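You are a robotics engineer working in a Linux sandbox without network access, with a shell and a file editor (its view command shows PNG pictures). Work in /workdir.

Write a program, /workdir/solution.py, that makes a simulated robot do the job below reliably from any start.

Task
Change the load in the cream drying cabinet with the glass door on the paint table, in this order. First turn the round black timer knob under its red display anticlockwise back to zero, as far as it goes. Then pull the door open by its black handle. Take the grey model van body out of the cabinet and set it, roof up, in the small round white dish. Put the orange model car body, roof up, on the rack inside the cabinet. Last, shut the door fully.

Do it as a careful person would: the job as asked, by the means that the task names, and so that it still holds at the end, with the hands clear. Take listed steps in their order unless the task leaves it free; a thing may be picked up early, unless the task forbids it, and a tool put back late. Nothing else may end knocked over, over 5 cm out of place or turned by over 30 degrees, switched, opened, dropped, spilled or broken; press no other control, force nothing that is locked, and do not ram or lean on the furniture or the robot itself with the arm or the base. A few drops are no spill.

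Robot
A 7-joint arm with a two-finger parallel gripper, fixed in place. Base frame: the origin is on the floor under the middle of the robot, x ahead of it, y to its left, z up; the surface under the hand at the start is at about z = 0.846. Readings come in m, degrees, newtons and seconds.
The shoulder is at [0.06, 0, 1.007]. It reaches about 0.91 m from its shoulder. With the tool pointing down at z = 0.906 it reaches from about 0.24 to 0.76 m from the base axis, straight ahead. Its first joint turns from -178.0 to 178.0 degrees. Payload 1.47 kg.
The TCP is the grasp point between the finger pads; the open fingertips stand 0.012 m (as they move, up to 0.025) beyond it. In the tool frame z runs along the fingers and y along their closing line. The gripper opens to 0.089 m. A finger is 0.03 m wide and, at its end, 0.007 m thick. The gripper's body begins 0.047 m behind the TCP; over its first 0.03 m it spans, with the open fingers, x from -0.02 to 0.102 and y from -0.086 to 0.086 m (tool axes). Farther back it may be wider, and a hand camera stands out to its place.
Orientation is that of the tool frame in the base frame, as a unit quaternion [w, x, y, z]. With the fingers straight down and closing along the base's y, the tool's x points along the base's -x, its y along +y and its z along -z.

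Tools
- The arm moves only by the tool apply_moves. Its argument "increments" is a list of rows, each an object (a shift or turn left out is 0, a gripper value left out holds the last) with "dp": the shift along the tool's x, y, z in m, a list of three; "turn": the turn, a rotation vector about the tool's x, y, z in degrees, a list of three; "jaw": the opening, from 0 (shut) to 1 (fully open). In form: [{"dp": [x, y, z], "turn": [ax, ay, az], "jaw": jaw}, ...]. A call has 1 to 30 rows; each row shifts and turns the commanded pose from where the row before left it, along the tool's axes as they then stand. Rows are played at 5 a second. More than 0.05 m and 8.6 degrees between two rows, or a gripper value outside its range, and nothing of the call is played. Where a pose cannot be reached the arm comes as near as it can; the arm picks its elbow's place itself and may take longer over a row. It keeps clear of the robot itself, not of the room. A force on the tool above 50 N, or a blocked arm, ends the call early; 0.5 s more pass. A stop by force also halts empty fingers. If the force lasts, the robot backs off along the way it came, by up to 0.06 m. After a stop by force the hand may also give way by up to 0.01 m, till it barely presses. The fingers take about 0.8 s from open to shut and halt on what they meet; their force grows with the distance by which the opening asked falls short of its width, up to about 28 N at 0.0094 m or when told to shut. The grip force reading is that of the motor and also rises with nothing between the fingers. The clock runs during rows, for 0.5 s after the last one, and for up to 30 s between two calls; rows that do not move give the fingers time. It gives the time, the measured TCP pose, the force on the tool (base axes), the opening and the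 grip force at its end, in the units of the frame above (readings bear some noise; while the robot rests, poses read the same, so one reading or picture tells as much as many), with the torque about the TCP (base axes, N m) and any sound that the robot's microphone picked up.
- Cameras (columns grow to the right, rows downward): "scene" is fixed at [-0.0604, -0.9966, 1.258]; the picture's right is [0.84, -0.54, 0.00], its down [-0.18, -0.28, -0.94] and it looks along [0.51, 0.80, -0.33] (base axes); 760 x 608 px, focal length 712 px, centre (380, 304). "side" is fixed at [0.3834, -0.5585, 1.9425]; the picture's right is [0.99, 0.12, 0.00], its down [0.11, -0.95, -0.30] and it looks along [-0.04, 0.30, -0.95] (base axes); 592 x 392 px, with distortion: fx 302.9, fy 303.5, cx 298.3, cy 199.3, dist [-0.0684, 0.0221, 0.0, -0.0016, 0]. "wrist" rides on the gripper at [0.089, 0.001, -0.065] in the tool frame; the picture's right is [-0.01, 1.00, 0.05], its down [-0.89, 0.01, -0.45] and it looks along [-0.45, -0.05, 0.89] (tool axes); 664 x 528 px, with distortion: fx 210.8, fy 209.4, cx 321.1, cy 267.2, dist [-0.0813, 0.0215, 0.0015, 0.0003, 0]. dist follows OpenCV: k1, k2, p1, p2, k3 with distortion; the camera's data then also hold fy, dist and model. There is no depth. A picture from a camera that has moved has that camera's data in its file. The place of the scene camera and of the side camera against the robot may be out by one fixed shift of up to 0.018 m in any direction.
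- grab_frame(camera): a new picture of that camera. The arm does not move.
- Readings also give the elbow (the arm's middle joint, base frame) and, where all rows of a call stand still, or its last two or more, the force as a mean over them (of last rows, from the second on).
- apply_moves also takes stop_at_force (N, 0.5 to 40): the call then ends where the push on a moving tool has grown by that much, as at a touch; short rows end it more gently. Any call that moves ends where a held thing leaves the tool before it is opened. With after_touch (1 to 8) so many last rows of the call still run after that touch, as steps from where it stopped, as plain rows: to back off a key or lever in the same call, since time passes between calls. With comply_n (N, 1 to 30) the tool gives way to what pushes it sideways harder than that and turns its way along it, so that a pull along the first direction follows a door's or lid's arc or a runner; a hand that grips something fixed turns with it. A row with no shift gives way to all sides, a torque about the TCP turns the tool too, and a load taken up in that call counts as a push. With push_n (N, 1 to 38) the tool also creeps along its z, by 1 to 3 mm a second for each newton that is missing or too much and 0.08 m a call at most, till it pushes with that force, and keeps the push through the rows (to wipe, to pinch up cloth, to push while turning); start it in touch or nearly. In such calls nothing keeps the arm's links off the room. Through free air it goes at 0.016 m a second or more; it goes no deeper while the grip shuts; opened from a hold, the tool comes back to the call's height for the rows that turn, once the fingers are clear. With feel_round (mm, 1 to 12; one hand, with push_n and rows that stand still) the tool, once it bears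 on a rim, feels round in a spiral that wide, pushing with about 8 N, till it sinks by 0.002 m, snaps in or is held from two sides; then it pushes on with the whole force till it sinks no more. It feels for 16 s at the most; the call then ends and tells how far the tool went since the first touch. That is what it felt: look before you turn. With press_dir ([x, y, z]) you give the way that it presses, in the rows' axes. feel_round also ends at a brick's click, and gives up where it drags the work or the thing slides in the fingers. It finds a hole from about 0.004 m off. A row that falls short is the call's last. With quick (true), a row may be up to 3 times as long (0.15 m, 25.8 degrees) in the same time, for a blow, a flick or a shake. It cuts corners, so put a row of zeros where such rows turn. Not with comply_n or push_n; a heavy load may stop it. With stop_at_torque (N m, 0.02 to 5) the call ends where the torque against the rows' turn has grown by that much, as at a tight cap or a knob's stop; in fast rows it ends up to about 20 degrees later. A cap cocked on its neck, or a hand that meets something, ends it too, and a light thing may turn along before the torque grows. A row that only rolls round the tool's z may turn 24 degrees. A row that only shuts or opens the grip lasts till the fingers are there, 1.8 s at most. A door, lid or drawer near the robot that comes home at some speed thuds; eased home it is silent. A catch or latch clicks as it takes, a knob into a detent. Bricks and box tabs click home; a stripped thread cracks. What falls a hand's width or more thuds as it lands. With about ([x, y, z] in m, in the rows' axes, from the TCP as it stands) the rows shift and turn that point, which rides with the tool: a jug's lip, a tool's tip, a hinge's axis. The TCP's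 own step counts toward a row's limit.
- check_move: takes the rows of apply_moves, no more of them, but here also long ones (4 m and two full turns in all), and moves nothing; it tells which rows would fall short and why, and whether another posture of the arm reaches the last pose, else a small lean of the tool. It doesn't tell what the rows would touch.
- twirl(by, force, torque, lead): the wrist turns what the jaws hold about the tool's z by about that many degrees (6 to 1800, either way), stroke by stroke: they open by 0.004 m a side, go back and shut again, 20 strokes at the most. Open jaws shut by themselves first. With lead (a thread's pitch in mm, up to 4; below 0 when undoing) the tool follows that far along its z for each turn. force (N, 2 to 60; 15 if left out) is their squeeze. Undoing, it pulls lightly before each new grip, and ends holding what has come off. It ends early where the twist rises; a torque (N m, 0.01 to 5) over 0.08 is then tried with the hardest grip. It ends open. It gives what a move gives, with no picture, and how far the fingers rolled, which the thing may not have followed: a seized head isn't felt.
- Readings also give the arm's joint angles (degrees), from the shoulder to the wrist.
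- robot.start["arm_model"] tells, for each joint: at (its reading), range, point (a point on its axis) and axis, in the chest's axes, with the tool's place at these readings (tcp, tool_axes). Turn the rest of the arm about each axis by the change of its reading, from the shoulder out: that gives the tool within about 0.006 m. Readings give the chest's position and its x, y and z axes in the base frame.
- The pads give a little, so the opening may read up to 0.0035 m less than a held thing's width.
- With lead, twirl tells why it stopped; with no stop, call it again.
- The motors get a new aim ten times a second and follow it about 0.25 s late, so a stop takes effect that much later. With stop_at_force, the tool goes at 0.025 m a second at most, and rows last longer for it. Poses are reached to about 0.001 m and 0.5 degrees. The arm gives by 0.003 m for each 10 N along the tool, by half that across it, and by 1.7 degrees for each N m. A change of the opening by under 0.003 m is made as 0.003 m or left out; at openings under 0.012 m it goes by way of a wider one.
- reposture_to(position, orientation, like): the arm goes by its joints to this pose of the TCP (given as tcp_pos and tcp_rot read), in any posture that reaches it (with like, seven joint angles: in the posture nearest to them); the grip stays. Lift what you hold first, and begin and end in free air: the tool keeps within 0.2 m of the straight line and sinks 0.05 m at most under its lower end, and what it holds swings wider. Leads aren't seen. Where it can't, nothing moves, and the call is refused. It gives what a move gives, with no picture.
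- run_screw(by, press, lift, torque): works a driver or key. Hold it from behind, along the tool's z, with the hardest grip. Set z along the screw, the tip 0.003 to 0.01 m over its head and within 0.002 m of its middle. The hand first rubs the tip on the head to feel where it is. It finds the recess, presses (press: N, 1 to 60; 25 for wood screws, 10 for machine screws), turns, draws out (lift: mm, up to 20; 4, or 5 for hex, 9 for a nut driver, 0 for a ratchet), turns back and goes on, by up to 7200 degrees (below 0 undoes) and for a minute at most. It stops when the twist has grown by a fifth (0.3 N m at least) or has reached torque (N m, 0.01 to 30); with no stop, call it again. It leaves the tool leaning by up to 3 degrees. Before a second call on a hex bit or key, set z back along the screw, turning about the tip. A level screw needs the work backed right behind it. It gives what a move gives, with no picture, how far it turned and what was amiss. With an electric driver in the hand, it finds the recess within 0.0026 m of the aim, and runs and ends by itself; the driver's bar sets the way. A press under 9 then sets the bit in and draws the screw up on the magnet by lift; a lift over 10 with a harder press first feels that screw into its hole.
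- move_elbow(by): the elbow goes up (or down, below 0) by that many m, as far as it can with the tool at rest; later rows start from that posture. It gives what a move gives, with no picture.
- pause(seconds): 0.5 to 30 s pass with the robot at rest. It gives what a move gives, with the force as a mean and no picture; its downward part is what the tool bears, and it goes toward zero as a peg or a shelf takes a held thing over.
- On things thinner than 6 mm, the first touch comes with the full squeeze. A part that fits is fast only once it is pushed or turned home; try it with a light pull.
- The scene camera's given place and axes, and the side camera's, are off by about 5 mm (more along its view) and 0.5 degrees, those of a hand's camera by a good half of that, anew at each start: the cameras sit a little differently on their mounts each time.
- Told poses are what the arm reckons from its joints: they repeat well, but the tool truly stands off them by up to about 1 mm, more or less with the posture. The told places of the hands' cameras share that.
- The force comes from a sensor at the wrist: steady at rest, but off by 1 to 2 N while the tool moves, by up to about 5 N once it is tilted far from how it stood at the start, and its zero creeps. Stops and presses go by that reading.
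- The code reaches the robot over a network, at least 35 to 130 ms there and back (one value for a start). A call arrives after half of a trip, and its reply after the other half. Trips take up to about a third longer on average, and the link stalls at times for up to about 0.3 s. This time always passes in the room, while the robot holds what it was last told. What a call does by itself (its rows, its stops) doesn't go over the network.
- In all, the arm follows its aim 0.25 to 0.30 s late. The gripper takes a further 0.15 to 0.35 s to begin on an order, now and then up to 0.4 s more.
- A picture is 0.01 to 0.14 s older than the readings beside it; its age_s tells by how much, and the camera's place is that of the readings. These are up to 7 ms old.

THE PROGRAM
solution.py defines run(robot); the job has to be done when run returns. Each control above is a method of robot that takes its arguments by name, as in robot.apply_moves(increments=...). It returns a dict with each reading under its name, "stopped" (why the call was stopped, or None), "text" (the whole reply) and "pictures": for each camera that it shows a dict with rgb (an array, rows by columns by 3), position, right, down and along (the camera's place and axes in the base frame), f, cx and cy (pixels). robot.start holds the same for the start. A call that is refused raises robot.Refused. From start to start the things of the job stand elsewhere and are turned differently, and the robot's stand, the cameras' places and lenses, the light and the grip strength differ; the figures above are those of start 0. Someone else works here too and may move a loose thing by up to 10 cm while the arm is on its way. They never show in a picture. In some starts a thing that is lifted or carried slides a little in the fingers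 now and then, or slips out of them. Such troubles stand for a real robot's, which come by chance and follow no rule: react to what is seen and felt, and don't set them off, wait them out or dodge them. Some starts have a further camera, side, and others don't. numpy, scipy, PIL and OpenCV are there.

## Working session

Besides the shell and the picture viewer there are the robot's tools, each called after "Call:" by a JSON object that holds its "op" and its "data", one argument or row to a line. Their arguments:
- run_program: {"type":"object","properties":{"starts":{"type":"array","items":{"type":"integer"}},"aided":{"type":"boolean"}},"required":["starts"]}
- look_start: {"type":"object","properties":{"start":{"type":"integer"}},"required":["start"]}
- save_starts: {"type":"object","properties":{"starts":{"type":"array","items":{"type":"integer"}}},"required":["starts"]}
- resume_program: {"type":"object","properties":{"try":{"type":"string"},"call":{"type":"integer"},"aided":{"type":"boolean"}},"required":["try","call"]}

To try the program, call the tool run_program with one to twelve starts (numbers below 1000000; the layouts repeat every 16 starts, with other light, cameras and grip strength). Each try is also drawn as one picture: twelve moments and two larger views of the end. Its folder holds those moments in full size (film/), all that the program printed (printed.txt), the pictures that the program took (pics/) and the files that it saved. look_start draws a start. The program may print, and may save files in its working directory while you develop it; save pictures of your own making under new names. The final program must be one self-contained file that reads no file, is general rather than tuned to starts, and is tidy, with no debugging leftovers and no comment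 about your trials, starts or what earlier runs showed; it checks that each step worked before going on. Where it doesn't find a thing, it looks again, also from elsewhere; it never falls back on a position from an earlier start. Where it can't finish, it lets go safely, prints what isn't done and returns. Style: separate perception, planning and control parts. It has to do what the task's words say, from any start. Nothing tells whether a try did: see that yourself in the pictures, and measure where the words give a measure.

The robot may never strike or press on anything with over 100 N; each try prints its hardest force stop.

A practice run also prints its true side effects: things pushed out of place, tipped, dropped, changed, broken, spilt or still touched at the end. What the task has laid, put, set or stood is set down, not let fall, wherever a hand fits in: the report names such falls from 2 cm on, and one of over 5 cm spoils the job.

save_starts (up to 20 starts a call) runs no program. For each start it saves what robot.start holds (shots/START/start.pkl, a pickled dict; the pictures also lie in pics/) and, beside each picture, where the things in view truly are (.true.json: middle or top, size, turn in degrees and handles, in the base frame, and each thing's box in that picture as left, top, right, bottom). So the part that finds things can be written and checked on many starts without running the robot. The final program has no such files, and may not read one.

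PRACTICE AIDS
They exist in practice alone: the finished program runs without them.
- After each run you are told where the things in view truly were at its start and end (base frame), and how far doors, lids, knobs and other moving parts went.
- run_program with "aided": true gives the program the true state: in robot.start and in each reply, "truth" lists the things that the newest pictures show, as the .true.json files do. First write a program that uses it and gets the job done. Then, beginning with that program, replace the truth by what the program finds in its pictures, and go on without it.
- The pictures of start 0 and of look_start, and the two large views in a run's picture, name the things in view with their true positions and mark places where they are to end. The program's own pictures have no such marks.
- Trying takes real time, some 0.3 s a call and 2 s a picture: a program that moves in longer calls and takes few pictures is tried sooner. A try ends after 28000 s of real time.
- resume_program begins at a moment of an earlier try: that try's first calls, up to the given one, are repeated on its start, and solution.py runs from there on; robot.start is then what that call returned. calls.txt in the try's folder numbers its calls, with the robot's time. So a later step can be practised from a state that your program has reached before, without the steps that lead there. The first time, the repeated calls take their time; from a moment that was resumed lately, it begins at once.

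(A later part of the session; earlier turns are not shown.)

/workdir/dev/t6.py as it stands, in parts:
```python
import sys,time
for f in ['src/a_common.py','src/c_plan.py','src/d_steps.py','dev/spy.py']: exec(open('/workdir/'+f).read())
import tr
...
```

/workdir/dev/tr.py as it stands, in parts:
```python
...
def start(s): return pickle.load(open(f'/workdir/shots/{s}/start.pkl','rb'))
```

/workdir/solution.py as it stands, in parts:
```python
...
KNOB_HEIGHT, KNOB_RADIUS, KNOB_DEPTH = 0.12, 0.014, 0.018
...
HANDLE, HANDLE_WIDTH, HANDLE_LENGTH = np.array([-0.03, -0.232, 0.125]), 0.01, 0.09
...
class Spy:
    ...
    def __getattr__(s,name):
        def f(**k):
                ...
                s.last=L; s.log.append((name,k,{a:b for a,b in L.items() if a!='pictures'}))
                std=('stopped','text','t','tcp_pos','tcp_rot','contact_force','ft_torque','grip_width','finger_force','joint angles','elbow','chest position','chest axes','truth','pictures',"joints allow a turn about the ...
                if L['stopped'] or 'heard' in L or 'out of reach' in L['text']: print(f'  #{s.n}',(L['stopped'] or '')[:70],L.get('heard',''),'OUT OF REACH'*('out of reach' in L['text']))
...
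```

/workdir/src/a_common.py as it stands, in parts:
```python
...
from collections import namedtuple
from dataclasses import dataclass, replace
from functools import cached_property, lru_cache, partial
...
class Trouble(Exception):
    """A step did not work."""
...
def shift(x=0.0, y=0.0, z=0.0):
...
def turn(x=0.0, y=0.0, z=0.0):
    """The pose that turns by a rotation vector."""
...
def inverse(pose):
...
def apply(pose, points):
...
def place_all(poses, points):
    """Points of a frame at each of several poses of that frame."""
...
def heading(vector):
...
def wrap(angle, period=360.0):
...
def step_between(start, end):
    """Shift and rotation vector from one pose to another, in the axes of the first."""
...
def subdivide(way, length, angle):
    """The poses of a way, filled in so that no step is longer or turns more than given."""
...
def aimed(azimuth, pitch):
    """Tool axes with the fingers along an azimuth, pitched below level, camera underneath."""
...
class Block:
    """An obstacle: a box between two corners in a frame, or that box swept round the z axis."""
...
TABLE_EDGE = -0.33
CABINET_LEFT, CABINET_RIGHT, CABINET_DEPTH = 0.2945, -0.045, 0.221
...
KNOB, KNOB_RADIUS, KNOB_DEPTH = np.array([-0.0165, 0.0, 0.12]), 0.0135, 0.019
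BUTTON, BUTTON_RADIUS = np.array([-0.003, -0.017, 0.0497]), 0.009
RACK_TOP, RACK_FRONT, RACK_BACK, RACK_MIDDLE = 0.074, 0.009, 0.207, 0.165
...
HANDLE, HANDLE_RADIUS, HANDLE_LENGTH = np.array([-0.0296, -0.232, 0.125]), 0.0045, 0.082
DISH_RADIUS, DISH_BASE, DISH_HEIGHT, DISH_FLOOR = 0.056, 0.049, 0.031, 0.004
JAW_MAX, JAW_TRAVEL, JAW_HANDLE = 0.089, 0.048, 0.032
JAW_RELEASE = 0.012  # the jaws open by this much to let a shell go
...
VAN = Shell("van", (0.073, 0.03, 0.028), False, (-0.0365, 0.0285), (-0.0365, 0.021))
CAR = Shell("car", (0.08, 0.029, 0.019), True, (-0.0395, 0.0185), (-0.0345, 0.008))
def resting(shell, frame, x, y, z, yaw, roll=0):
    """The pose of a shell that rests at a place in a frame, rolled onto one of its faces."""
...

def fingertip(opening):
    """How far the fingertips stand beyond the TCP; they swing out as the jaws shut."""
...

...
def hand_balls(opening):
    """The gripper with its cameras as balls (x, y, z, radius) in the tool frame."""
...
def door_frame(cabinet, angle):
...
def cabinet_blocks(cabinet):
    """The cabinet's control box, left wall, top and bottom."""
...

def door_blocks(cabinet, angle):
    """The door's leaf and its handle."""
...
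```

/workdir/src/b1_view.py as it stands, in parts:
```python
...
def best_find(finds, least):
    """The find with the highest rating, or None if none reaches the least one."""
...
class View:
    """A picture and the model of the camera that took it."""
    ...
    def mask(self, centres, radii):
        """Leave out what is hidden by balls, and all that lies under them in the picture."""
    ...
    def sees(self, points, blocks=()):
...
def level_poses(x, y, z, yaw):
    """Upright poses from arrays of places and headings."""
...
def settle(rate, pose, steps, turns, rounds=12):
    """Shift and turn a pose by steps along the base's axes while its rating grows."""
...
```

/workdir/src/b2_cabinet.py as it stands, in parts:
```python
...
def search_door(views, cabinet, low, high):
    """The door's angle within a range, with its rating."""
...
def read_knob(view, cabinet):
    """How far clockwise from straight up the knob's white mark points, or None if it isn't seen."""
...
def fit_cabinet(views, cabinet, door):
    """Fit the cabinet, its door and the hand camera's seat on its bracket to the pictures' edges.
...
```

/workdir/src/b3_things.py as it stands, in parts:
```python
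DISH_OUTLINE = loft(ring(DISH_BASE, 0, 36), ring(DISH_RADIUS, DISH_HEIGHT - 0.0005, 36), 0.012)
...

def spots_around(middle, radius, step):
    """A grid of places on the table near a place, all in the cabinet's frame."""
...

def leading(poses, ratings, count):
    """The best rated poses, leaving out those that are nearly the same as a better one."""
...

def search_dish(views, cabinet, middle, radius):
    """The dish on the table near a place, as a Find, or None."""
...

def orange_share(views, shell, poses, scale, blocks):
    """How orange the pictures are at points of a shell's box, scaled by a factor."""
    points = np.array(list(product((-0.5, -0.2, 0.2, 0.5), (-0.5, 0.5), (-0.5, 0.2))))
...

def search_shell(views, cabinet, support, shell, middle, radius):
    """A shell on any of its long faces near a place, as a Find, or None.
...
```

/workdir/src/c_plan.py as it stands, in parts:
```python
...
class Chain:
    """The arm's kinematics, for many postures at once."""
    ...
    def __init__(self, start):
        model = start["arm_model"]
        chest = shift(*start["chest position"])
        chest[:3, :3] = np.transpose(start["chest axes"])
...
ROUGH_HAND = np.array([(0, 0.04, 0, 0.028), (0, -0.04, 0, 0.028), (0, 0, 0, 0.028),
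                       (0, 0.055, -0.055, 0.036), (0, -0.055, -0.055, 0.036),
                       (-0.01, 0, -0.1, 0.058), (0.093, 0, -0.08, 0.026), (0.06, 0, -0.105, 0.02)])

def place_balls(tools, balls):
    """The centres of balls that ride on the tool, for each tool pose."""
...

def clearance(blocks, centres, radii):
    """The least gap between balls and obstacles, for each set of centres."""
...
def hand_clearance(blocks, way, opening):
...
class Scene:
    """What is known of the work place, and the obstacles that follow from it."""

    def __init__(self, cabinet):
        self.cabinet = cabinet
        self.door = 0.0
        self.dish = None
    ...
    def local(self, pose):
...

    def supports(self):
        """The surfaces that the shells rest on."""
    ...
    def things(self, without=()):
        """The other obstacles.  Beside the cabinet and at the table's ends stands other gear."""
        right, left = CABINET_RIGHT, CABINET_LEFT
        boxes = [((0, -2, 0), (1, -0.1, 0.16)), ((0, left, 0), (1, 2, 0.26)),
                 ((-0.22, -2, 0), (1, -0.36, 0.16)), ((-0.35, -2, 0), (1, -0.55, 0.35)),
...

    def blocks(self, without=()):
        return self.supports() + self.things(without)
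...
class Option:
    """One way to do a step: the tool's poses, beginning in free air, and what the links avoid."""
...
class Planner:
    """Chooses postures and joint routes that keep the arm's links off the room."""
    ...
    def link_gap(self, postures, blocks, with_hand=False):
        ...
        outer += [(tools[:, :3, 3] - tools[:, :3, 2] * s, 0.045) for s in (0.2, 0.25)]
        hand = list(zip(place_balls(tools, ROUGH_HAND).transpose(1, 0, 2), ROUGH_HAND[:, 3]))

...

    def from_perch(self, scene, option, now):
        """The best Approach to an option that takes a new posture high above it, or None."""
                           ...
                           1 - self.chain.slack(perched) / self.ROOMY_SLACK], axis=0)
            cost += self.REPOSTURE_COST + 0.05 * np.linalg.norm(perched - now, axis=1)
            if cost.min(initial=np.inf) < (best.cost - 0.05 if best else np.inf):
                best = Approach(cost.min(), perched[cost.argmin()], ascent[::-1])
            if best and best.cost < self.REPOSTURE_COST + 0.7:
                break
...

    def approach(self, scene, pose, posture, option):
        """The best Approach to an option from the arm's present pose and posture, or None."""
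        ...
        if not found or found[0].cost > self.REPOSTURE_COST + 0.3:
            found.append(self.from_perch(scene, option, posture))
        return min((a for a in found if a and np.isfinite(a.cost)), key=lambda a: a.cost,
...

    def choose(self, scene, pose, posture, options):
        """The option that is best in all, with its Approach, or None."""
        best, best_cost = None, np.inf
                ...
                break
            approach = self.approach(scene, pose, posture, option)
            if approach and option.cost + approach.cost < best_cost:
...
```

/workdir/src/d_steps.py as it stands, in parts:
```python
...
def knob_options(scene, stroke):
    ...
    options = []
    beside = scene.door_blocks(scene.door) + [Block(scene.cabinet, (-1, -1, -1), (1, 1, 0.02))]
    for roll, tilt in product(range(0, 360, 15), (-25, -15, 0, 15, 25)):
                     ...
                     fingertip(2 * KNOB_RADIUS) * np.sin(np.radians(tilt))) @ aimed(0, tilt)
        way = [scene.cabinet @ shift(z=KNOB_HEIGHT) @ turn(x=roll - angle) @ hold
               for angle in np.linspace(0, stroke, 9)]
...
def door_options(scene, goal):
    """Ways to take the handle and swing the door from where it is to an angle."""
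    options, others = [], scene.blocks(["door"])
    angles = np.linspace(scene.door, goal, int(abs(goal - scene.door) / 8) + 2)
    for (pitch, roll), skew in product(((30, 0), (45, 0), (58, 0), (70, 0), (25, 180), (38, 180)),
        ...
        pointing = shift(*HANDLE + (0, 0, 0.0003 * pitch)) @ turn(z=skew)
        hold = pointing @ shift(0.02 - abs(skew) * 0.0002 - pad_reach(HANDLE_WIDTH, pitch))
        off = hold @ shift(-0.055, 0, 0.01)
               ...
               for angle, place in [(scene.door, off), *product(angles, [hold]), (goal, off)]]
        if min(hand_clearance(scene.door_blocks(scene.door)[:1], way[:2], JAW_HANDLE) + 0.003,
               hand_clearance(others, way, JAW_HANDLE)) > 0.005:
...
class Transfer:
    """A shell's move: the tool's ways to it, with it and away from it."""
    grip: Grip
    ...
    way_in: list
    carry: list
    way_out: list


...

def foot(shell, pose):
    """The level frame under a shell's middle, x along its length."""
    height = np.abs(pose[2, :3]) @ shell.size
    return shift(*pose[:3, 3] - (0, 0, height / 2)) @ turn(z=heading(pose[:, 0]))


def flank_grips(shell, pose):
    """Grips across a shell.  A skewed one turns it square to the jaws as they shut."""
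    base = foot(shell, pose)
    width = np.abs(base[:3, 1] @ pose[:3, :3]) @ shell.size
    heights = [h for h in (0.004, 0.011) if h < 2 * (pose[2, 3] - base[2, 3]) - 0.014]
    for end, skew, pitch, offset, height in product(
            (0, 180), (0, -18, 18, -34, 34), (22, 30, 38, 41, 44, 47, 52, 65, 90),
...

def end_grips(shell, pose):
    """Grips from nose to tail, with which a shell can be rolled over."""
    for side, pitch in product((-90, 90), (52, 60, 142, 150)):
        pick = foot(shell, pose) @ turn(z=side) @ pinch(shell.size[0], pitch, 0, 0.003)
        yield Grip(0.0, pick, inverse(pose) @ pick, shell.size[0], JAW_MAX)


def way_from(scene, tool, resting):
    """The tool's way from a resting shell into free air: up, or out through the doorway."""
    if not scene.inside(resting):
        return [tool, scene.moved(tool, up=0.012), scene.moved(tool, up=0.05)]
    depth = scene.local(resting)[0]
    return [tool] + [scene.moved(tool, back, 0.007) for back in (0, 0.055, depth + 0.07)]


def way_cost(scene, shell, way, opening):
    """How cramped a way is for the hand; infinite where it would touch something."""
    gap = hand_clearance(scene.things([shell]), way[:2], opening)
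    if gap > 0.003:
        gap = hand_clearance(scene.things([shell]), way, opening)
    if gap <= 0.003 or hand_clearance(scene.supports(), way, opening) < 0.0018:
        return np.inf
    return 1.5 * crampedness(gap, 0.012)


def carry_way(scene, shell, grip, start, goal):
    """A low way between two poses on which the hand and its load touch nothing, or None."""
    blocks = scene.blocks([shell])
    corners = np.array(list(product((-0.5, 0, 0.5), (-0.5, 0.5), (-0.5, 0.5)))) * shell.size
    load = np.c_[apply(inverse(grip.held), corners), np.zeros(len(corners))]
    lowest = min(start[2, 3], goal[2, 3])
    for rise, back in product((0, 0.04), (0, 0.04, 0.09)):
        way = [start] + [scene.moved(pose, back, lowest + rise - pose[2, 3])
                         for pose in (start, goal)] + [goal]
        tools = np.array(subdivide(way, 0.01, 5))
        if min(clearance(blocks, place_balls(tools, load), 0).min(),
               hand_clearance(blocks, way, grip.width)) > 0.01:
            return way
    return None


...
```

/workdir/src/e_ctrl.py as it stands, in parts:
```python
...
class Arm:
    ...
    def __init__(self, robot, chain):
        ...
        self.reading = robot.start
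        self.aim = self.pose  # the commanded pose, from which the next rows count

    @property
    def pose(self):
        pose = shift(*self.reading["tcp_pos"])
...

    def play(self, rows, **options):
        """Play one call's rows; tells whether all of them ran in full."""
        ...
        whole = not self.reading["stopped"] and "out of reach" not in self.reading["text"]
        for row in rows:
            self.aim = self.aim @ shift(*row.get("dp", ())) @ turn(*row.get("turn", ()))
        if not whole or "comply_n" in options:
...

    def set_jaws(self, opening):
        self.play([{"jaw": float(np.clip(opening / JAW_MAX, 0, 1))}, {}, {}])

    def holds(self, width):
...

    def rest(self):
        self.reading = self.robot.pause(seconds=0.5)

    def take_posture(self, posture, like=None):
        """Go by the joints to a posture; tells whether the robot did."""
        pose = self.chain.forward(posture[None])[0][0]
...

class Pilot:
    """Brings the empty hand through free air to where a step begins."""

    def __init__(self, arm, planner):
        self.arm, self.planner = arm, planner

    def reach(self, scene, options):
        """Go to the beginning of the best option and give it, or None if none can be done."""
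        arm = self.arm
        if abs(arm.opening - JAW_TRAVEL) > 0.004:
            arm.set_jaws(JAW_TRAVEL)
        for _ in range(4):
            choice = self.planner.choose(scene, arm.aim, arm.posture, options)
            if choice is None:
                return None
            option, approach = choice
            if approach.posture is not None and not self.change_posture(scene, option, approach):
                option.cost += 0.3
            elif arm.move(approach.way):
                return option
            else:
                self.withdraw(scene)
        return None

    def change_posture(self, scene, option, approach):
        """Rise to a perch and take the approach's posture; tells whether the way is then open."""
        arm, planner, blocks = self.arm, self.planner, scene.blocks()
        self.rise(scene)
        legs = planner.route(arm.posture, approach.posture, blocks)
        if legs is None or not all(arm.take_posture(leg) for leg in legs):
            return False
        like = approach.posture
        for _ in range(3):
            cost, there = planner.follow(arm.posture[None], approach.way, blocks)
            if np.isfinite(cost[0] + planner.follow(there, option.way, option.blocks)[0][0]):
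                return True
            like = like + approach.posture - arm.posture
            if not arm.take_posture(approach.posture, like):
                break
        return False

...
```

```bash
cd /workdir; python - <<'EOF'
def edit(p,*pairs):
    s=open(p).read()
    for pr in pairs:
        if len(pr)==2:
            assert s.count(pr[0])==1,(p,pr[0],s.count(pr[0])); s=s.replace(*pr)
        else:
            a=s.index(pr[0]); b=s.index(pr[1],a) if pr[1] else len(s); s=s[:a]+pr[2]+s[b:]
    open(p,'w').write(s)
import inspect
open('dev/ed.py','w').write('''def edit(p,*pairs):
    p='/workdir/src/'+p; s=open(p).read()
    for pr in pairs:
        if len(pr)==2:
            assert s.count(pr[0])==1,(p,pr[0],s.count(pr[0])); s=s.replace(*pr)
        else:
            a=s.index(pr[0]); b=s.index(pr[1],a) if pr[1] else len(s); s=s[:a]+pr[2]+s[b:]
    open(p,'w').write(s)
''')
edit('src/a_common.py',("dataclass, replace","dataclass"),
("def fingertip(",'''def face_roll(pose):
    """By which multiple of 90 degrees a shell is rolled over from roof up."""
    return 90 * round(heading(pose[2, 2:0:-1]) / 90)


def shell_corners(shell):
    return np.array(list(product((-0.5, 0, 0.5), (-0.5, 0.5), (-0.5, 0.5)))) * shell.size


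def shell_block(shell, pose):
    return Block(pose, -np.array(shell.size) / 2, np.array(shell.size) / 2)


def fingertip('''),
("def door_blocks(",'''def rack_block(cabinet):
    return Block(cabinet, (RACK_FRONT, 0, RACK_TOP - 0.004), (RACK_BACK, CABINET_LEFT, RACK_TOP))


def door_blocks('''))
edit('src/b3_things.py',("def spots_around","def leading",""),
("def search_dish","def orange_share",'''def search_dish(views, cabinet, spots):
    """The dish near one of some spots in the cabinet's frame, as a Find, or None."""
    poses = cabinet @ level_poses(*spots[:, :2].T, 0, 0)
    rate = partial(agreement, views, DISH_OUTLINE)
    rough = [settle(partial(rate, blur=1), pose, (0.0015, 0.0015, 0), (0, 0, 0)).pose
             for pose in leading(poses, rate(poses, blur=2), 5)]
    return best_find((settle(partial(rate, blur=0), pose, (0.0004, 0.0004, 0), (0, 0, 0))
                      for pose in rough), 0.6)


'''),
("def search_shell",None,'''def search_shell(views, cabinet, spots, shell):
    """A shell on any of its long faces, near one of some spots, as a Find, or None."""
    spots = spots[np.any([view.sees(apply(cabinet, spots)) for view in views], axis=0)]
    places = spots + (0, 0, shell.size[2] / 2)
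    if shell.orange and len(places):
        places = places[orange_share(views, shell, cabinet @ level_poses(*places.T, 0), 0.2, ()) > 0.4]
    if not len(places):
        return None
    poses = cabinet @ level_poses(*places.T[..., None], np.arange(0, 360, 10))
    rate, finds = partial(shell_rating, views, shell, ()), []
    for pose, end, roll in product(leading(poses, rate(poses, 2, 0.012), 5),
                                   (0, 180), (0, 90, 180, 270)):
        lying = resting(shell, pose, 0, 0, -shell.size[2] / 2, end, roll)
        finds.append(settle(partial(rate, blur=1.5), lying, (0.002, 0.002, 0), (0, 0, 3), 6))
    finds.sort(key=lambda find: -find.rating)
    return best_find((settle(partial(rate, blur=0), find.pose, (0.0005, 0.0005, 0), (0, 0, 0.8))
                      for find in finds[:12]), 0.35 if shell.orange else 0.6)


def shell_in_place(view, cabinet, shell, pose):
    """Whether a close picture shows a shell where it was found, rather than anywhere around."""
    rate = partial(shell_rating, [view], shell, [rack_block(cabinet)], blur=1)
    here = settle(rate, pose, (0.001, 0.001, 0.0007), (0, 0, 0), 3).rating
    sight = turn(z=heading(pose[:3, 3] - view.eye))
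    along, across = np.mgrid[-0.1:0.1:0.01, -0.1:0.1:0.001].reshape(2, -1)
    away = (np.abs(along) > 0.025) | (np.abs(across) > 0.0045)
    around = rate(sight @ level_poses(along[away], across[away], 0, 0) @ inverse(sight) @ pose)
    return here > max(around.max() - 0.03, 0.0 if shell.orange else 0.4)


'''))
edit('src/c_plan.py',
("def place_balls","def clearance",""),
("place_balls(tools, balls)","place_all(tools, balls[:, :3])"),
("place_balls(tools, ROUGH_HAND)","place_all(tools, ROUGH_HAND[:, :3])"),
("""    def __init__(self, cabinet):
        self.cabinet = cabinet
""","""    def __init__(self):
        self.cabinet = None
"""),
("    def supports(self):",'''    def spots(self, place, radius):
        """A grid on the rack, or else on the table and in the dish, round a place on it."""
        x, y = np.mgrid[TABLE_EDGE - 0.1:RACK_BACK:0.005, -0.5:0.44:0.005].reshape(2, -1)
        z = np.zeros(len(x))
        if place[0] > 0:
            return np.c_[x, y, z + RACK_TOP][(x > RACK_FRONT) & (np.abs(y - RACK_MIDDLE) < 0.11)]
        if self.dish is not None:
            z[np.hypot(*(np.c_[x, y] - self.local(self.dish)[:2]).T) < DISH_BASE] = DISH_FLOOR
        return np.c_[x, y, z][(x < -0.012) & (np.hypot(x - place[0], y - place[1]) < radius)]

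    def supports(self):'''),
("        right, left = CABINET_RIGHT, CABINET_LEFT\n","    def blocks(self",'''        boxes = [((0, -2, 0), (1, -0.1, 0.16)), ((0, CABINET_LEFT, 0), (1, 2, 0.26)),
                 ((-0.22, -2, 0), (1, -0.36, 0.16)), ((-0.35, -2, 0), (1, -0.55, 0.35)),
                 ((-0.35, 0.45, 0), (1, 2, 0.03)), ((-0.35, 0.62, 0), (1, 2, 0.14)),
                 ((-0.35, 0.8, 0), (1, 2, 0.7)), ((0.2, -2, 0), (1, 2, 2)),
                 (BUTTON - BUTTON_RADIUS, BUTTON + BUTTON_RADIUS)]
        if "knob" not in without:
            boxes.append(((-KNOB_DEPTH, *KNOB[1:] - KNOB_RADIUS), (0, *KNOB[1:] + KNOB_RADIUS)))
        blocks = cabinet_blocks(self.cabinet) + [Block(self.cabinet, *box) for box in boxes]
        if "door" not in without:
            blocks += door_blocks(self.cabinet, self.door)
        if self.dish is not None:
            blocks.append(Block(self.dish, (DISH_RADIUS - 0.005, -1, 0),
                                (DISH_RADIUS, 1, DISH_HEIGHT), swept=True))
        return blocks + [shell_block(shell, pose) for shell, pose in self.shells.items()
                         if shell not in without]

'''),
("    def from_perch(self, scene, option, now):","    def from_perch(self, scene, option, now, failed):"),
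("""            cost += self.REPOSTURE_COST + 0.05 * np.linalg.norm(perched - now, axis=1)
""","""            cost += self.REPOSTURE_COST + 0.05 * np.linalg.norm(perched - now, axis=1)
            for other in failed:
                cost += 0.3 + (np.linalg.norm(perched - other, axis=1) < 1)
"""),
("def approach(self, scene, pose, posture, option):","def approach(self, scene, pose, posture, option, failed):"),
("self.from_perch(scene, option, posture)","self.from_perch(scene, option, posture, failed)"),
('''    def choose(self, scene, pose, posture, options):
        """The option that is best in all, with its Approach, or None."""''','''    def choose(self, scene, pose, posture, options, failed):
        """The option that is best in all, with its Approach, or None.

        Changes of posture that have failed make others, most of all similar ones, less welcome."""'''),
("self.approach(scene, pose, posture, option)","self.approach(scene, pose, posture, option, failed)"),
("    def from_perch(",'''    def can_follow(self, posture, way, blocks):
        return np.isfinite(self.follow(posture[None], way, blocks, present=True)[0][0])

    def from_perch('''))
edit('src/d_steps.py',
("beside = scene.door_blocks(scene.door) + [Block(scene.cabinet, (-1, -1, -1), (1, 1, 0.02))]","beside = door_blocks(scene.cabinet, scene.door) + [Block(scene.cabinet, (-1,) * 3, (1, 1, 0.02))]"),
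("shift(z=KNOB_HEIGHT)","shift(z=KNOB[2])"),
("pad_reach(HANDLE_WIDTH, pitch)","pad_reach(2 * HANDLE_RADIUS, pitch)"),
("""    options, others = [], scene.blocks(["door"])
""","""    options, others, leaf = [], scene.blocks(["door"]), door_blocks(scene.cabinet, scene.door)[:1]
"""),
("scene.door_blocks(scene.door)[:1], way","leaf, way"),
('''    """A shell's move: the tool's ways to it, with it and away from it."""''','''    """A shell's move: the tool's ways to it, with it in free air and close in, and away from it."""'''),
("    carry: list\n","    carry: list\n    entry: list\n"),
("def foot(","def flank_grips",'''def foot(shell, pose):
    """The frame under a shell's middle, x along its length, and its width and height as it lies."""
    width, height = shell.size[1:] if face_roll(pose) % 180 == 0 else shell.size[:0:-1]
    return pose @ turn(x=-face_roll(pose)) @ shift(z=-height / 2), width, height


'''),
("""    base = foot(shell, pose)
    width = np""","    for end, skew","""    base, width, top = foot(shell, pose)
    heights = [height for height in (0.004, 0.011) if height < top - 0.014]
"""),
("def end_grips",None,'''def end_grips(shell, pose):
    """Grips from nose to tail, with which a shell can be rolled over."""
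    for side, pitch in product((-90, 90), (22, 30, 41, 52, 60, 90, 142, 150)):
        pick = foot(shell, pose)[0] @ turn(z=side) @ pinch(shell.size[0], pitch, 0, 0.003)
        yield Grip(0.0, pick, inverse(pose) @ pick, shell.size[0], JAW_MAX)


def way_from(scene, tool, pose):
    """The tool's way from a resting shell into free air: up, or along it and out of the doorway."""
    if not scene.inside(pose):
        return [tool, scene.moved(tool, up=0.012), scene.moved(tool, up=0.05)]
    along = scene.cabinet @ turn(z=wrap(heading(pose[:, 0]) - heading(scene.cabinet[:, 0]), 90))
    lifted = scene.moved(tool, up=0.007)
    clear = shift(*-0.055 * along[:3, 0]) @ lifted
    return [tool, lifted, clear, scene.moved(clear, scene.local(pose)[0] + 0.015)]


def way_cost(scene, shell, way, opening):
    """How cramped a way is for the hand; infinite where it would touch something."""
    if hand_clearance(scene.supports(), way, opening) < 0.0018:
        return np.inf
    gap = hand_clearance(scene.things([shell]), way[:2], opening)
    if gap > 0.003:
        gap = hand_clearance(scene.things([shell]), way, opening)
    return 1.5 * crampedness(gap, 0.012) if gap > 0.003 else np.inf


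def carry_way(scene, shell, grip, leave, goal):
    """A low way, off the table's edge, on which the hand and its load touch nothing, or None."""
    load, blocks = apply(inverse(grip.held), shell_corners(shell)), scene.blocks([shell])

    def gap(way):
        tools = np.array(subdivide(way, 0.01, 5))
        return min(clearance(blocks, place_all(tools, load), 0).min(),
                   hand_clearance(blocks, way, grip.width))

    inward = TABLE_EDGE + 0.09 - scene.local(leave[-1])[0]
    if inward > 0 and gap([leave[1], scene.moved(leave[-1], -inward)]) > 0.01:
        leave = leave[:2] + [scene.moved(leave[-1], -inward)]
    lowest = min(leave[-1][2, 3], goal[2, 3])
    for rise, back in product((0, 0.04), (0, 0.04, 0.09)):
        across = [scene.moved(pose, back, lowest + rise - pose[2, 3]) for pose in (leave[-1], goal)]
        if gap(leave[-1:] + across + [goal]) > 0.01:
            return leave[1:] + across + [goal]
    return None


def delivery_options(scene, shell, starts, targets):
    """Ways to set a shell down at one of the targets, given as (cost, pose).

    The starts are (cost, grip, the tool's way from where it holds the shell into free air)."""
    pairs, options = [], []
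    for cost, grip, leave in starts:
        if len(pairs) > 150 or (len(pairs) > 20 and grip.cost > 0.8):
            break
        for extra, target in targets:
            arrive = way_from(scene, target @ grip.held, target)
            swing = np.linalg.norm(step_between(leave[0], arrive[0])[1])
            total = cost + extra + swing / 400 + way_cost(
                scene, shell, arrive, min(grip.width + JAW_RELEASE, JAW_MAX))
            if np.isfinite(total):
                pairs.append((total, grip, target, leave, arrive))
    for cost, grip, target, leave, arrive in sorted(pairs, key=lambda pair: pair[0])[:60]:
        if (scene.inside(leave[0] @ inverse(grip.held)) and scene.inside(target)
                and np.isfinite(way_cost(scene, shell, [leave[1], arrive[1]], grip.width))):
            carry, entry = leave[1:2], arrive[1:2]
        else:
            carry, entry = carry_way(scene, shell, grip, leave, arrive[-1]), arrive[-2:0:-1]
        if carry:
            options.append(Option(cost, leave[::-1] + carry + entry + arrive, scene.blocks([shell]),
                                  Transfer(grip, target, leave[::-1], carry, entry, arrive)))
    return options


def transfer_options(scene, shell, grips, targets):
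    """Ways to take a shell with one of the grips and move it to one of the targets."""
    pose = scene.shells[shell]

    def starts():
        for grip in sorted(grips(shell, pose), key=lambda grip: grip.cost):
            leave = way_from(scene, grip.pick, pose)
            if hand_clearance([shell_block(shell, pose)], leave, grip.opening) > 0:
                cost = grip.cost + way_cost(scene, shell, leave, grip.opening)
                if np.isfinite(cost):
                    yield cost, grip, leave

    def elsewhere(target):
        return (np.linalg.norm((target - pose)[:3, 3]) > 0.02
                or abs(target[:3, 0] @ pose[:3, 0]) < 0.95 or target[2, :3] @ pose[2, :3] < 0.99)

    return delivery_options(scene, shell, starts(), [pair for pair in targets if elsewhere(pair[1])])


def drag_options(scene, shell):
    """Ways to set the shut fingertips on a shell and draw it to where there is more room."""
    pose, options = scene.shells[shell], []
    x, y, _ = scene.local(pose)
    goal = (0.065, np.clip(y, 0.125, 0.2)) if scene.inside(pose) else (-0.17, 0.1)
    slide = scene.cabinet[:3, :2] @ np.clip(np.subtract(goal, (x, y)), -0.06, 0.06)
    if np.linalg.norm(slide) < 0.015:
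        return []
    (base, _, top), blocks = foot(shell, pose), scene.blocks([shell])
    corners = np.array(list(product((-0.015, 0.015), (-0.007, 0.007), [fingertip(0)])))
    pitches = (10, 18, 26) if scene.inside(pose) else (50, 70)
    for offset, azimuth, pitch, roll in product((-0.012, 0.004), range(-36, 37, 12), pitches,
                                                range(0, 360, 30)):
        axes = aimed(heading(scene.cabinet[:, 0]) + azimuth, pitch) @ turn(z=roll)
        heights = apply(axes, corners)[:, 2]
        lowest = corners[heights < heights.min() + 1e-4].mean(axis=0)
        touch = shift(*apply(base, (offset, 0, top))) @ axes @ shift(*-lowest)
        if hand_clearance(blocks, [touch], 0) < 0.003:
            continue
        way_in = way_from(scene, touch, pose)[::-1]
        way = way_in + way_from(scene, shift(*slide) @ touch, shift(*slide) @ pose)
        gap = min(hand_clearance(blocks, way, 0), hand_clearance(blocks, way[:1], JAW_TRAVEL))
        if gap > 0.003:
            options.append(Option(crampedness(gap, 0.012), way, blocks, (way_in, slide)))
    return options


def dish_targets(scene, shell):
    return [(0.0, resting(shell, scene.dish, 0, 0, DISH_FLOOR, yaw)) for yaw in range(0, 360, 20)]


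def rack_targets(scene, shell, depths=(0.09, 0.08, 0.07)):
    return [(0.15 * rank, resting(shell, scene.cabinet, depth, RACK_MIDDLE - 0.01, RACK_TOP, yaw))
            for (rank, depth), yaw in product(enumerate(depths), (0, 180))]


def table_targets(scene, shell, rolls):
    """Free places on the table; best are those in front of the doorway and in line with it."""
    places = [(x, y) for y, x in product((0.13, 0.05, -0.05, -0.15), (-0.15, -0.21)) if clearance(
        scene.things([shell]), apply(scene.cabinet, [(x, y, 0.015)]), 0.065) > 0]
    return [(0.1 * rank + abs(wrap(yaw, 180)) / 60, resting(shell, scene.cabinet, x, y, 0, yaw, roll))
            for (rank, (x, y)), yaw, roll in product(enumerate(places[:3]), range(0, 360, 45), rolls)]


def next_moves(scene, shell, goals):
    """Ways to get a shell nearer to its goals, one kind after another, the most direct first."""
    pose, move = scene.shells[shell], partial(transfer_options, scene, shell)
    roll, inside = face_roll(pose), scene.inside(pose)
    if roll:
        yield move(end_grips, table_targets(scene, shell, (90, -90) if abs(roll) == 180 else [0]))
    else:
        yield move(flank_grips, goals)
        if inside != scene.inside(goals[0][1]):
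            yield move(flank_grips, rack_targets(scene, shell, (0.04, 0.033, 0.027)))
    if inside:
        yield drag_options(scene, shell)
    for grips in (flank_grips, end_grips):
        yield move(grips, table_targets(scene, shell, [roll]))
    if not inside:
        yield drag_options(scene, shell)


def stands_in_dish(scene, shell):
    pose = scene.shells[shell]
    corners = apply(inverse(scene.dish) @ pose, shell_corners(shell))
    return pose[2, 2] > 0.99 and np.hypot(*corners[:, :2].T).max() < DISH_RADIUS


def stands_on_rack(scene, shell):
    pose = scene.shells[shell]
    corners = apply(inverse(scene.cabinet) @ pose, shell_corners(shell))
    return pose[2, 2] > 0.99 and scene.inside(pose) and corners[:, 0].min() > RACK_FRONT + 0.01


'''))
edit('src/e_ctrl.py',
("""from which the next rows count
""","""from which the next rows count
        self.clicks = 0
"""),
("    @property\n    def force","    def play",""),
("""        for row in rows:
""","""        self.clicks += "click" in str(self.reading.get("heard"))
        for row in rows:
"""),
("""    def rest(self):
        self.reading = self.robot.pause(seconds=0.5)
""",'''    def rest(self):
        """Come to rest in free air, and count the next rows from where the tool then is."""
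        self.reading = self.robot.pause(seconds=0.5)
        self.aim = self.pose
'''),
("class Pilot:",None,'''class Pilot:
    """Brings the empty hand through free air to where a step begins."""

    def __init__(self, arm, planner, scene):
        self.arm, self.planner, self.scene = arm, planner, scene

    def reach(self, options):
        """Go to the beginning of the best option and give it, or None if none can be done."""
        arm, failed = self.arm, []
        arm.set_jaws(JAW_TRAVEL)
        for _ in range(6):
            choice = self.planner.choose(self.scene, arm.aim, arm.posture, options, failed)
            if choice is None:
                return None
            option, approach = choice
            if approach.posture is not None and not self.change_posture(option, approach):
                failed.append(approach.posture)
            elif arm.move(approach.way):
                return option
            else:
                option.cost += 0.5
                self.withdraw()
        return None

    def change_posture(self, option, approach):
        """Rise to a perch and take the approach's posture; tells whether the way is then open."""
        arm, planner, blocks = self.arm, self.planner, self.scene.blocks()
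        self.rise()
        legs = planner.route(arm.posture, approach.posture, blocks)
        if legs is None or not all(arm.take_posture(leg) for leg in legs):
            return False
        like = approach.posture
        for _ in range(3):
            cost, there = planner.follow(arm.posture[None], approach.way, blocks)
            if np.isfinite(cost[0] + planner.follow(there, option.way, option.blocks)[0][0]):
                return True
            like = like + approach.posture - arm.posture
            if not arm.take_posture(approach.posture, like):
                break
        return False

    def rise(self):
        """Go up above everything, if the arm's posture allows it."""
        for way in self.planner.ascents(self.scene, self.arm.aim):
            if self.planner.can_follow(self.arm.posture, way, self.scene.blocks()):
                self.arm.move(way[1:])
                return

    def withdraw(self):
        """Back the hand out of wherever it has stopped, by the roomiest short way."""
        arm, scene, pose = self.arm, self.scene, self.arm.aim
        ways = [[scene.moved(pose, up=0.05)], [pose @ shift(z=-0.05)], [scene.moved(pose, 0.04, 0.01)]]
        depth, _, height = scene.local(pose)
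        if depth > -0.07 and height > RACK_TOP:
            ways = [[scene.moved(pose, up=up), scene.moved(pose, depth + 0.1, up)] for up in (0.005, 0)]
        room = [hand_clearance(scene.blocks(list(scene.shells)),
                               subdivide([pose] + way, 0.01, 5)[2:], arm.opening) for way in ways]
        arm.move(ways[int(np.argmax(np.minimum(room, 0.004)))], speed=0.06)


'''),
("""    def set_jaws(self, opening):
        self.play(""","""    def set_jaws(self, opening):
        if abs(opening - self.opening) > 0.003:
            self.play("""))
EOF
cat > src/f_job.py <<'EOF'
class Scout:
    """Takes the hand camera to where it sees what is asked for, and enters that in the scene.

    Places are given in the cabinet's frame."""

    RACK = (0.1, RACK_MIDDLE)
    TABLE = ((-0.16, 0.1), (-0.18, -0.1), (-0.2, -0.28), (-0.3, 0.28))

    def __init__(self, robot, pilot):
        self.robot, self.pilot, self.arm, self.scene = robot, pilot, pilot.arm, pilot.scene
        self.lens = apply(inverse(self.arm.pose), robot.start["pictures"]["wrist"]["position"])
        self.mount = np.eye(4)

    def picture(self, camera):
        return self.robot.grab_frame(camera=camera)["pictures"][camera]

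    def glance(self):
        """A view from the hand camera where it is, without the gripper."""
        self.arm.rest()
        view, balls = View(self.picture("wrist"), self.mount), hand_balls(self.arm.opening)
        balls = balls[(np.abs(balls[:, 0]) < 0.03) & (balls[:, 2] > -0.1)]
        view.mask(apply(self.arm.pose, balls[:, :3]), balls[:, 3])
        return view

    def look(self, target, *stations):
        """Views of a target, one from each station (a choice of eyes) that the arm can reach."""
        place = partial(apply, self.scene.cabinet)
        return [self.glance() for eyes in stations
                if self.pilot.reach(look_options(self.scene, self.lens, place(eyes), place(target)))]

    def look_at(self, place, rise):
        """Views of a place on the rack or on the table from two sides."""
        if place[0] > 0:
            return self.look((0.08, RACK_MIDDLE, 0.1), *(
                [(x - rise, y, 0.19 + rise) for x in (-0.15, -0.19, -0.23)] for y in (0.08, 0.2)))
        return self.look((*place, 0.01), *(
            [(place[0] + 0.095 * np.cos(angle), place[1] + 0.095 * np.sin(angle), height + rise)
             for height in (0.19, 0.26, 0.35) for angle in np.radians([120 * side, 150 * side])]
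            for side in (1, -1)))

    def guess_cabinet(self):
        """The cabinet's rough pose from any camera; the hand rolls to look round if need be."""
        fixed = [camera for camera in self.robot.start["pictures"] if camera != "wrist"]
        roll = 60 * np.copysign(1, self.arm.posture[6])
        for _ in range(4):
            views = [View(self.picture(camera)) for camera in fixed] + [self.glance()]
            find = best_find(map(search_cabinet, views), 0)
            if find:
                return find.pose
            self.arm.move([self.arm.aim @ shift(z=-0.02) @ turn(z=roll)])
        raise Trouble("the cabinet isn't in sight")

    def locate_cabinet(self):
        scene, middle = self.scene, (0, 0.08, 0.13)
        scene.cabinet = self.guess_cabinet()
        for side in (0, -0.08, 0.08, -0.04):
            views = self.look(middle, [(-0.3, 0.1 + side, 0.38), (-0.24, 0.1 + side, 0.4)])
            find = best_find(map(search_cabinet, views), 0)
            if not find:
                continue
            door = search_door(views, find.pose, -2, 110)[1]
            scene.cabinet, scene.door = fit_cabinet(views, find.pose, door)[:2]
            views += self.look(middle, [(-0.27, 0.22 + side, 0.22), (-0.3, 0.2 + side, 0.3)],
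                               [(-0.19, side - 0.07, 0.19), (-0.22, side - 0.08, 0.25)])
            scene.cabinet, scene.door, mount, quality = fit_cabinet(views, scene.cabinet, scene.door)
            if len(views) == 3 and quality > 0.5:
                self.mount = mount
                return
        raise Trouble("the cabinet can't be made out")

    def survey(self):
        """Find the dish and the car, so that the hand keeps off them."""
        scene, spots = self.scene, self.scene.spots(self.TABLE[0], 1.0)
        views = [view for y in (0.1, -0.2)
                 for view in self.look((-0.18, y, 0), [(-0.25, y, 0.38), (-0.2, y / 2, 0.42)])]
        if not self.note_dish(views, spots):
            self.locate_dish()
        car = views and search_shell(views, scene.cabinet, spots, CAR)
        if car:
            scene.shells[CAR] = car.pose

    def note_dish(self, views, spots):
        """Enter the dish's place if the views show it; tells whether they do."""
        find = views and search_dish(views, self.scene.cabinet, spots)
        if find:
            self.scene.dish = find.pose
        return bool(find)

    def search_round(self, last, places):
        """Views with their places: where a thing last was, elsewhere, then all from farther off."""
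        first = [] if last is None else [self.scene.local(last)[:2]]
        for place, rise in [*product(first, (0, 0.04)),
                            *((place, rise) for rise in (0, 0.04) for place in places)]:
            views = self.look_at(place, rise)
            if views:
                yield views, place

    def locate_dish(self):
        for views, place in self.search_round(self.scene.dish, self.TABLE):
            if self.note_dish(views, self.scene.spots(place, 0.2)):
                return
        raise Trouble("the dish isn't in sight")

    def locate_shell(self, shell):
        scene = self.scene
        for views, place in self.search_round(scene.shells.get(shell), (self.RACK, *self.TABLE)):
            if place[0] <= 0:
                self.note_dish(views, scene.spots(place, 0.2))
            find = search_shell(views, scene.cabinet, scene.spots(place, 0.15), shell)
            if find:
                scene.shells[shell] = find.pose
                return
        raise Trouble(f"the {shell.name} isn't in sight")

    def locate_door(self):
        """Measure the door's angle from where the hand is, or else from above."""
        scene = self.scene
        rating, angle = search_door([self.glance()], scene.cabinet,
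                                    max(-2, scene.door - 20), scene.door + 20)
        for y in (0.05, 0.15):
            views = self.look((-0.1, 0.15, 0.13), [(-0.3, y, 0.4)]) if rating < 0.45 else []
            if views:
                rating, angle = search_door(views, scene.cabinet, -2, 120)
        if rating < 0.45:
            raise Trouble("the door can't be made out")
        scene.door = angle

    def knob_setting(self):
        """Read the knob from where the hand is, or else from in front of it."""
        setting = read_knob(self.glance(), self.scene.cabinet)
        for y in (0, -0.06):
            eyes = [(-0.2, y, 0.17), (-0.23, y, 0.24)]
            for view in self.look(KNOB, eyes) if setting is None else []:
                setting = read_knob(view, self.scene.cabinet)
        if setting is None:
            raise Trouble("the knob's mark can't be made out")
        return setting

    def still_there(self, shell):
        return shell_in_place(self.glance(), self.scene.cabinet, shell, self.scene.shells[shell])

    def dish_moved(self):
        """Look at the dish from where the hand is; tells whether it stands somewhere else now."""
        scene = self.scene
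        find = search_dish([self.glance()], scene.cabinet, scene.spots(scene.local(scene.dish), 0.13))
        if not find or np.linalg.norm((find.pose - scene.dish)[:3, 3]) < 0.008:
            return False
        scene.dish = find.pose
        return True


# =============================================================================
# The job
# =============================================================================

class Job:
    DOOR_OPEN, DOOR_ENOUGH = 92, 80
    TOUCH = 4.0  # N

    def __init__(self, robot):
        chain = Chain(robot.start)
        self.scene, self.arm, self.planner = Scene(), Arm(robot, chain), Planner(chain)
        self.pilot = Pilot(self.arm, self.planner, self.scene)
        self.scout = Scout(robot, self.pilot)
        self.loaded = False

    # ---- the timer

    def zero_timer(self):
        arm, scene = self.arm, self.scene
        for _ in range(8):
            option = (self.pilot.reach(knob_options(scene, 75))
                      or self.pilot.reach(knob_options(scene, 35)))
            if option is None:
                raise Trouble("the hand can't get at the knob")
            before = self.scout.knob_setting()
            if self.pilot.reach([option]) is None:
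                continue
            at_stop = False
            if arm.move(option.way[1:2], stop_at_force=8):
                arm.set_jaws(0)
                if arm.holds(2 * KNOB_RADIUS):
                    at_stop = self.turn_knob(option.way[1], option.way[-2], before)
                arm.set_jaws(JAW_TRAVEL)
            arm.move([arm.aim @ shift(z=-0.07)], speed=0.1)
            if at_stop and abs(self.scout.knob_setting()) < 7:
                return
        raise Trouble("the knob doesn't come to its stop at zero")

    def turn_knob(self, start, end, setting):
        """Turn the held knob back, slowly near zero; tells whether it came to its stop.

        There the twist either ends the turn, or the pads slip on the knob."""
        arm, axis = self.arm, self.scene.cabinet @ shift(z=KNOB[2])

        def turned(pose):
            return np.linalg.norm(step_between(start, pose)[1])

        def twist(goal, spin, torque):
            angles = np.linspace(turned(arm.aim), min(goal, turned(end)), 6)[1:]
            return arm.move([axis @ turn(x=-angle) @ inverse(axis) @ start for angle in angles],
                            spin=spin, stop_at_torque=torque)

        if setting > 10:
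            twist(setting - 8, 14, 0.6)
        for _ in range(8):
            reached = turned(arm.pose)
            if twist(setting + 10, 5, 0.35):
                return turned(arm.pose) > setting + 7
            if turned(arm.pose) < reached + 2:
                return True
        return False

    # ---- the door

    def open_door(self):
        for _ in range(6):
            if self.scene.door > self.DOOR_ENOUGH:
                return
            self.swing_door([goal for goal in (self.DOOR_OPEN, 84, 65, 45, 30)
                             if goal > self.scene.door + 3])
        raise Trouble("the door doesn't open")

    def shut_door(self):
        for _ in range(6):
            home = self.swing_door([0] + [goal for goal in (25, 45, 65) if goal < self.scene.door - 5])
            if home and self.scene.door < 1.3:
                return
        raise Trouble("the door doesn't shut")

    def swing_door(self, goals):
        """Swing the door by its handle to the first of some angles that the arm can do.

        Tells whether it was pressed home."""
        arm, scene, home = self.arm, self.scene, False
        option = self.first_reached(door_options(scene, goal) for goal in goals)
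        if option is None:
            raise Trouble("the hand can't get at the door's handle")
        expected = scene.door
        self.scout.locate_door()
        if abs(scene.door - expected) > 4 or self.pilot.reach([option]) is None:
            return False
        hold = inverse(door_frame(scene.cabinet, expected)) @ option.way[1]
        arm.set_jaws(JAW_HANDLE)
        if arm.move([door_frame(scene.cabinet, scene.door) @ hold], stop_at_force=self.TOUCH):
            arm.set_jaws(0)
            if arm.holds(2 * HANDLE_RADIUS + 0.003):
                home = self.lead_handle(hold, option.details)
            arm.set_jaws(JAW_HANDLE)
        arm.move([arm.aim @ inverse(option.way[1]) @ option.way[0]], speed=0.08)
        self.scout.locate_door()
        return home

    def lead_handle(self, hold, goal):
        """Lead the held handle round the hinge; at zero, ease the door home till its catch takes."""
        arm, scene, home = self.arm, self.scene, False
        clicks, shut = arm.clicks, door_frame(scene.cabinet, 0)

        def angle():
            return wrap(heading(hold[:, 3]) - heading(apply(inverse(shut), arm.pose[:3, 3])))

        def arc(end):
            angles = np.linspace(angle(), end, int(abs(end - angle()) / 3) + 2)[1:]
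            return [door_frame(scene.cabinet, step) @ hold for step in angles]

        near = goal == 0 and angle() < 4
        if (near or arm.move(arc(max(goal, 4)), speed=0.07, comply_n=8)) and goal == 0:
            for force in (15, 26, 38):
                home = not arm.move(arc(-5), speed=0.008, stop_at_force=force)
                if arm.clicks > clicks or not home:
                    break
        scene.door = max(0.0, angle())
        return home

    # ---- the shells

    def unload_van(self):
        self.bring(VAN, dish_targets, stands_in_dish)

    def load_car(self):
        self.bring(CAR, rack_targets, stands_on_rack)

    def first_reached(self, kinds):
        """Go to the beginning of an option of the first kind that has one, and give it."""
        return next(filter(None, map(self.pilot.reach, kinds)), None)

    def bring(self, shell, goals, has_arrived):
        """Look at a shell and move it on, again and again till it is seen to stand at its goal."""
        for _ in range(12):
            self.scout.locate_shell(shell)
            if has_arrived(self.scene, shell):
                return
            option = self.first_reached(next_moves(self.scene, shell, goals(self.scene, shell)))
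            if option is None:
                raise Trouble(f"the hand can't get at the {shell.name}")
            if not isinstance(option.details, Transfer):
                self.drag(*option.details)
            elif self.pick(shell, option.details):
                self.deliver(shell, option.details, goals)
        raise Trouble(f"the {shell.name} doesn't get to its place")

    def pick(self, shell, plan):
        """Take hold of a shell, unless it is no longer where it was seen."""
        arm = self.arm
        arm.set_jaws(plan.grip.opening)
        if (arm.move(plan.way_in[:-2], stop_at_force=self.TOUCH) and self.scout.still_there(shell)
                and arm.move(plan.way_in[-2:], speed=0.025, stop_at_force=self.TOUCH)
                and self.scout.still_there(shell)):
            arm.set_jaws(0)
            self.loaded = arm.holds(plan.grip.width)
        if not self.loaded:
            arm.set_jaws(plan.grip.opening)
            self.pilot.withdraw()
        return self.loaded

    def deliver(self, shell, plan, goals):
        """Carry the held shell to its target and set it down; on the table if the way is barred."""
        arm, scene = self.arm, self.scene
        for _ in range(4):
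            carried = arm.move(plan.carry, speed=0.08, spin=30)
            moved = carried and not scene.inside(plan.target) and self.scout.dish_moved()
            if carried and not moved and self.set_down(shell, plan):
                return
            arm.rest()
            self.loaded = arm.holds(plan.grip.width)
            if not self.loaded:
                break
            targets = table_targets(scene, shell, [face_roll(plan.target)])
            if moved:
                targets = goals(scene, shell) + [(cost + 2, pose) for cost, pose in targets]
            else:
                self.pilot.withdraw()
            other = self.replan(shell, plan.grip, targets)
            if other is None:
                break
            plan = other
        pose = arm.pose @ inverse(plan.grip.held)
        scene.shells[shell] = pose if scene.inside(pose) else shift(z=-scene.local(pose)[2]) @ pose
        self.let_go()

    def replan(self, shell, grip, targets):
        """A Transfer of the held shell from where the hand is, or None."""
        arm = self.arm
        for option in delivery_options(self.scene, shell, [(0, grip, [arm.aim] * 2)], targets):
            if self.planner.can_follow(arm.posture, option.way, option.blocks):
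                return option.details
        return None

    def set_down(self, shell, plan):
        """Feel the held shell down onto its target and leave it; tells whether it got there."""
        arm, scene, goal = self.arm, self.scene, plan.way_out[0]
        if not arm.move(plan.entry, speed=0.025, stop_at_force=self.TOUCH):
            return False
        for force in (3, 6):
            if arm.pose[2, 3] > goal[2, 3] + 0.002:
                arm.move([scene.moved(goal, up=-0.004)], speed=0.005, stop_at_force=force)
        scene.shells[shell], self.loaded = plan.target, False
        arm.set_jaws(plan.grip.width + JAW_RELEASE)
        arm.move(plan.way_out[1:], speed=0.06)
        return True

    def drag(self, way_in, slide):
        """Feel for a shell's top with the shut fingers and draw it along under them."""
        arm, scene = self.arm, self.scene
        arm.set_jaws(0)
        if (arm.move(way_in[:-1], stop_at_force=self.TOUCH)
                and not arm.move([scene.moved(way_in[-1], up=-0.004)], speed=0.004, stop_at_force=3)):
            pressed = scene.moved(arm.aim, up=-0.0007)
            arm.move([pressed, shift(*slide) @ pressed], speed=0.025, stop_at_force=10)
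        self.pilot.withdraw()

    def let_go(self):
        """Lower a held shell till it touches something, open the jaws and back off."""
        arm = self.arm
        if self.loaded:
            height = self.scene.local(arm.aim)[2]
            arm.move([self.scene.moved(arm.aim, up=-height)], speed=0.01, stop_at_force=self.TOUCH)
        self.loaded = False
        arm.set_jaws(max(arm.opening + JAW_RELEASE, JAW_HANDLE))
        self.pilot.withdraw()


def run(robot):
    job = Job(robot)
    steps = [("find the cabinet", job.scout.locate_cabinet),
             ("look over the table", job.scout.survey),
             ("turn the timer to zero", job.zero_timer),
             ("open the door", job.open_door),
             ("set the van in the dish", job.unload_van),
             ("put the car on the rack", job.load_car),
             ("see that the van is still in the dish", job.unload_van),
             ("shut the door", job.shut_door)]
    for number, (_, step) in enumerate(steps):
        try:
            step()
        except (Trouble, robot.Refused) as trouble:
            print(f"Stopped: {trouble}. Not done: {', '.join(name for name, _ in steps[number:])}.")
            if job.arm.reading["finger_force"] > 5:
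                job.let_go()
            break
    if job.scene.cabinet is not None:
        job.pilot.rise()
EOF
```

```text
(no output)
```

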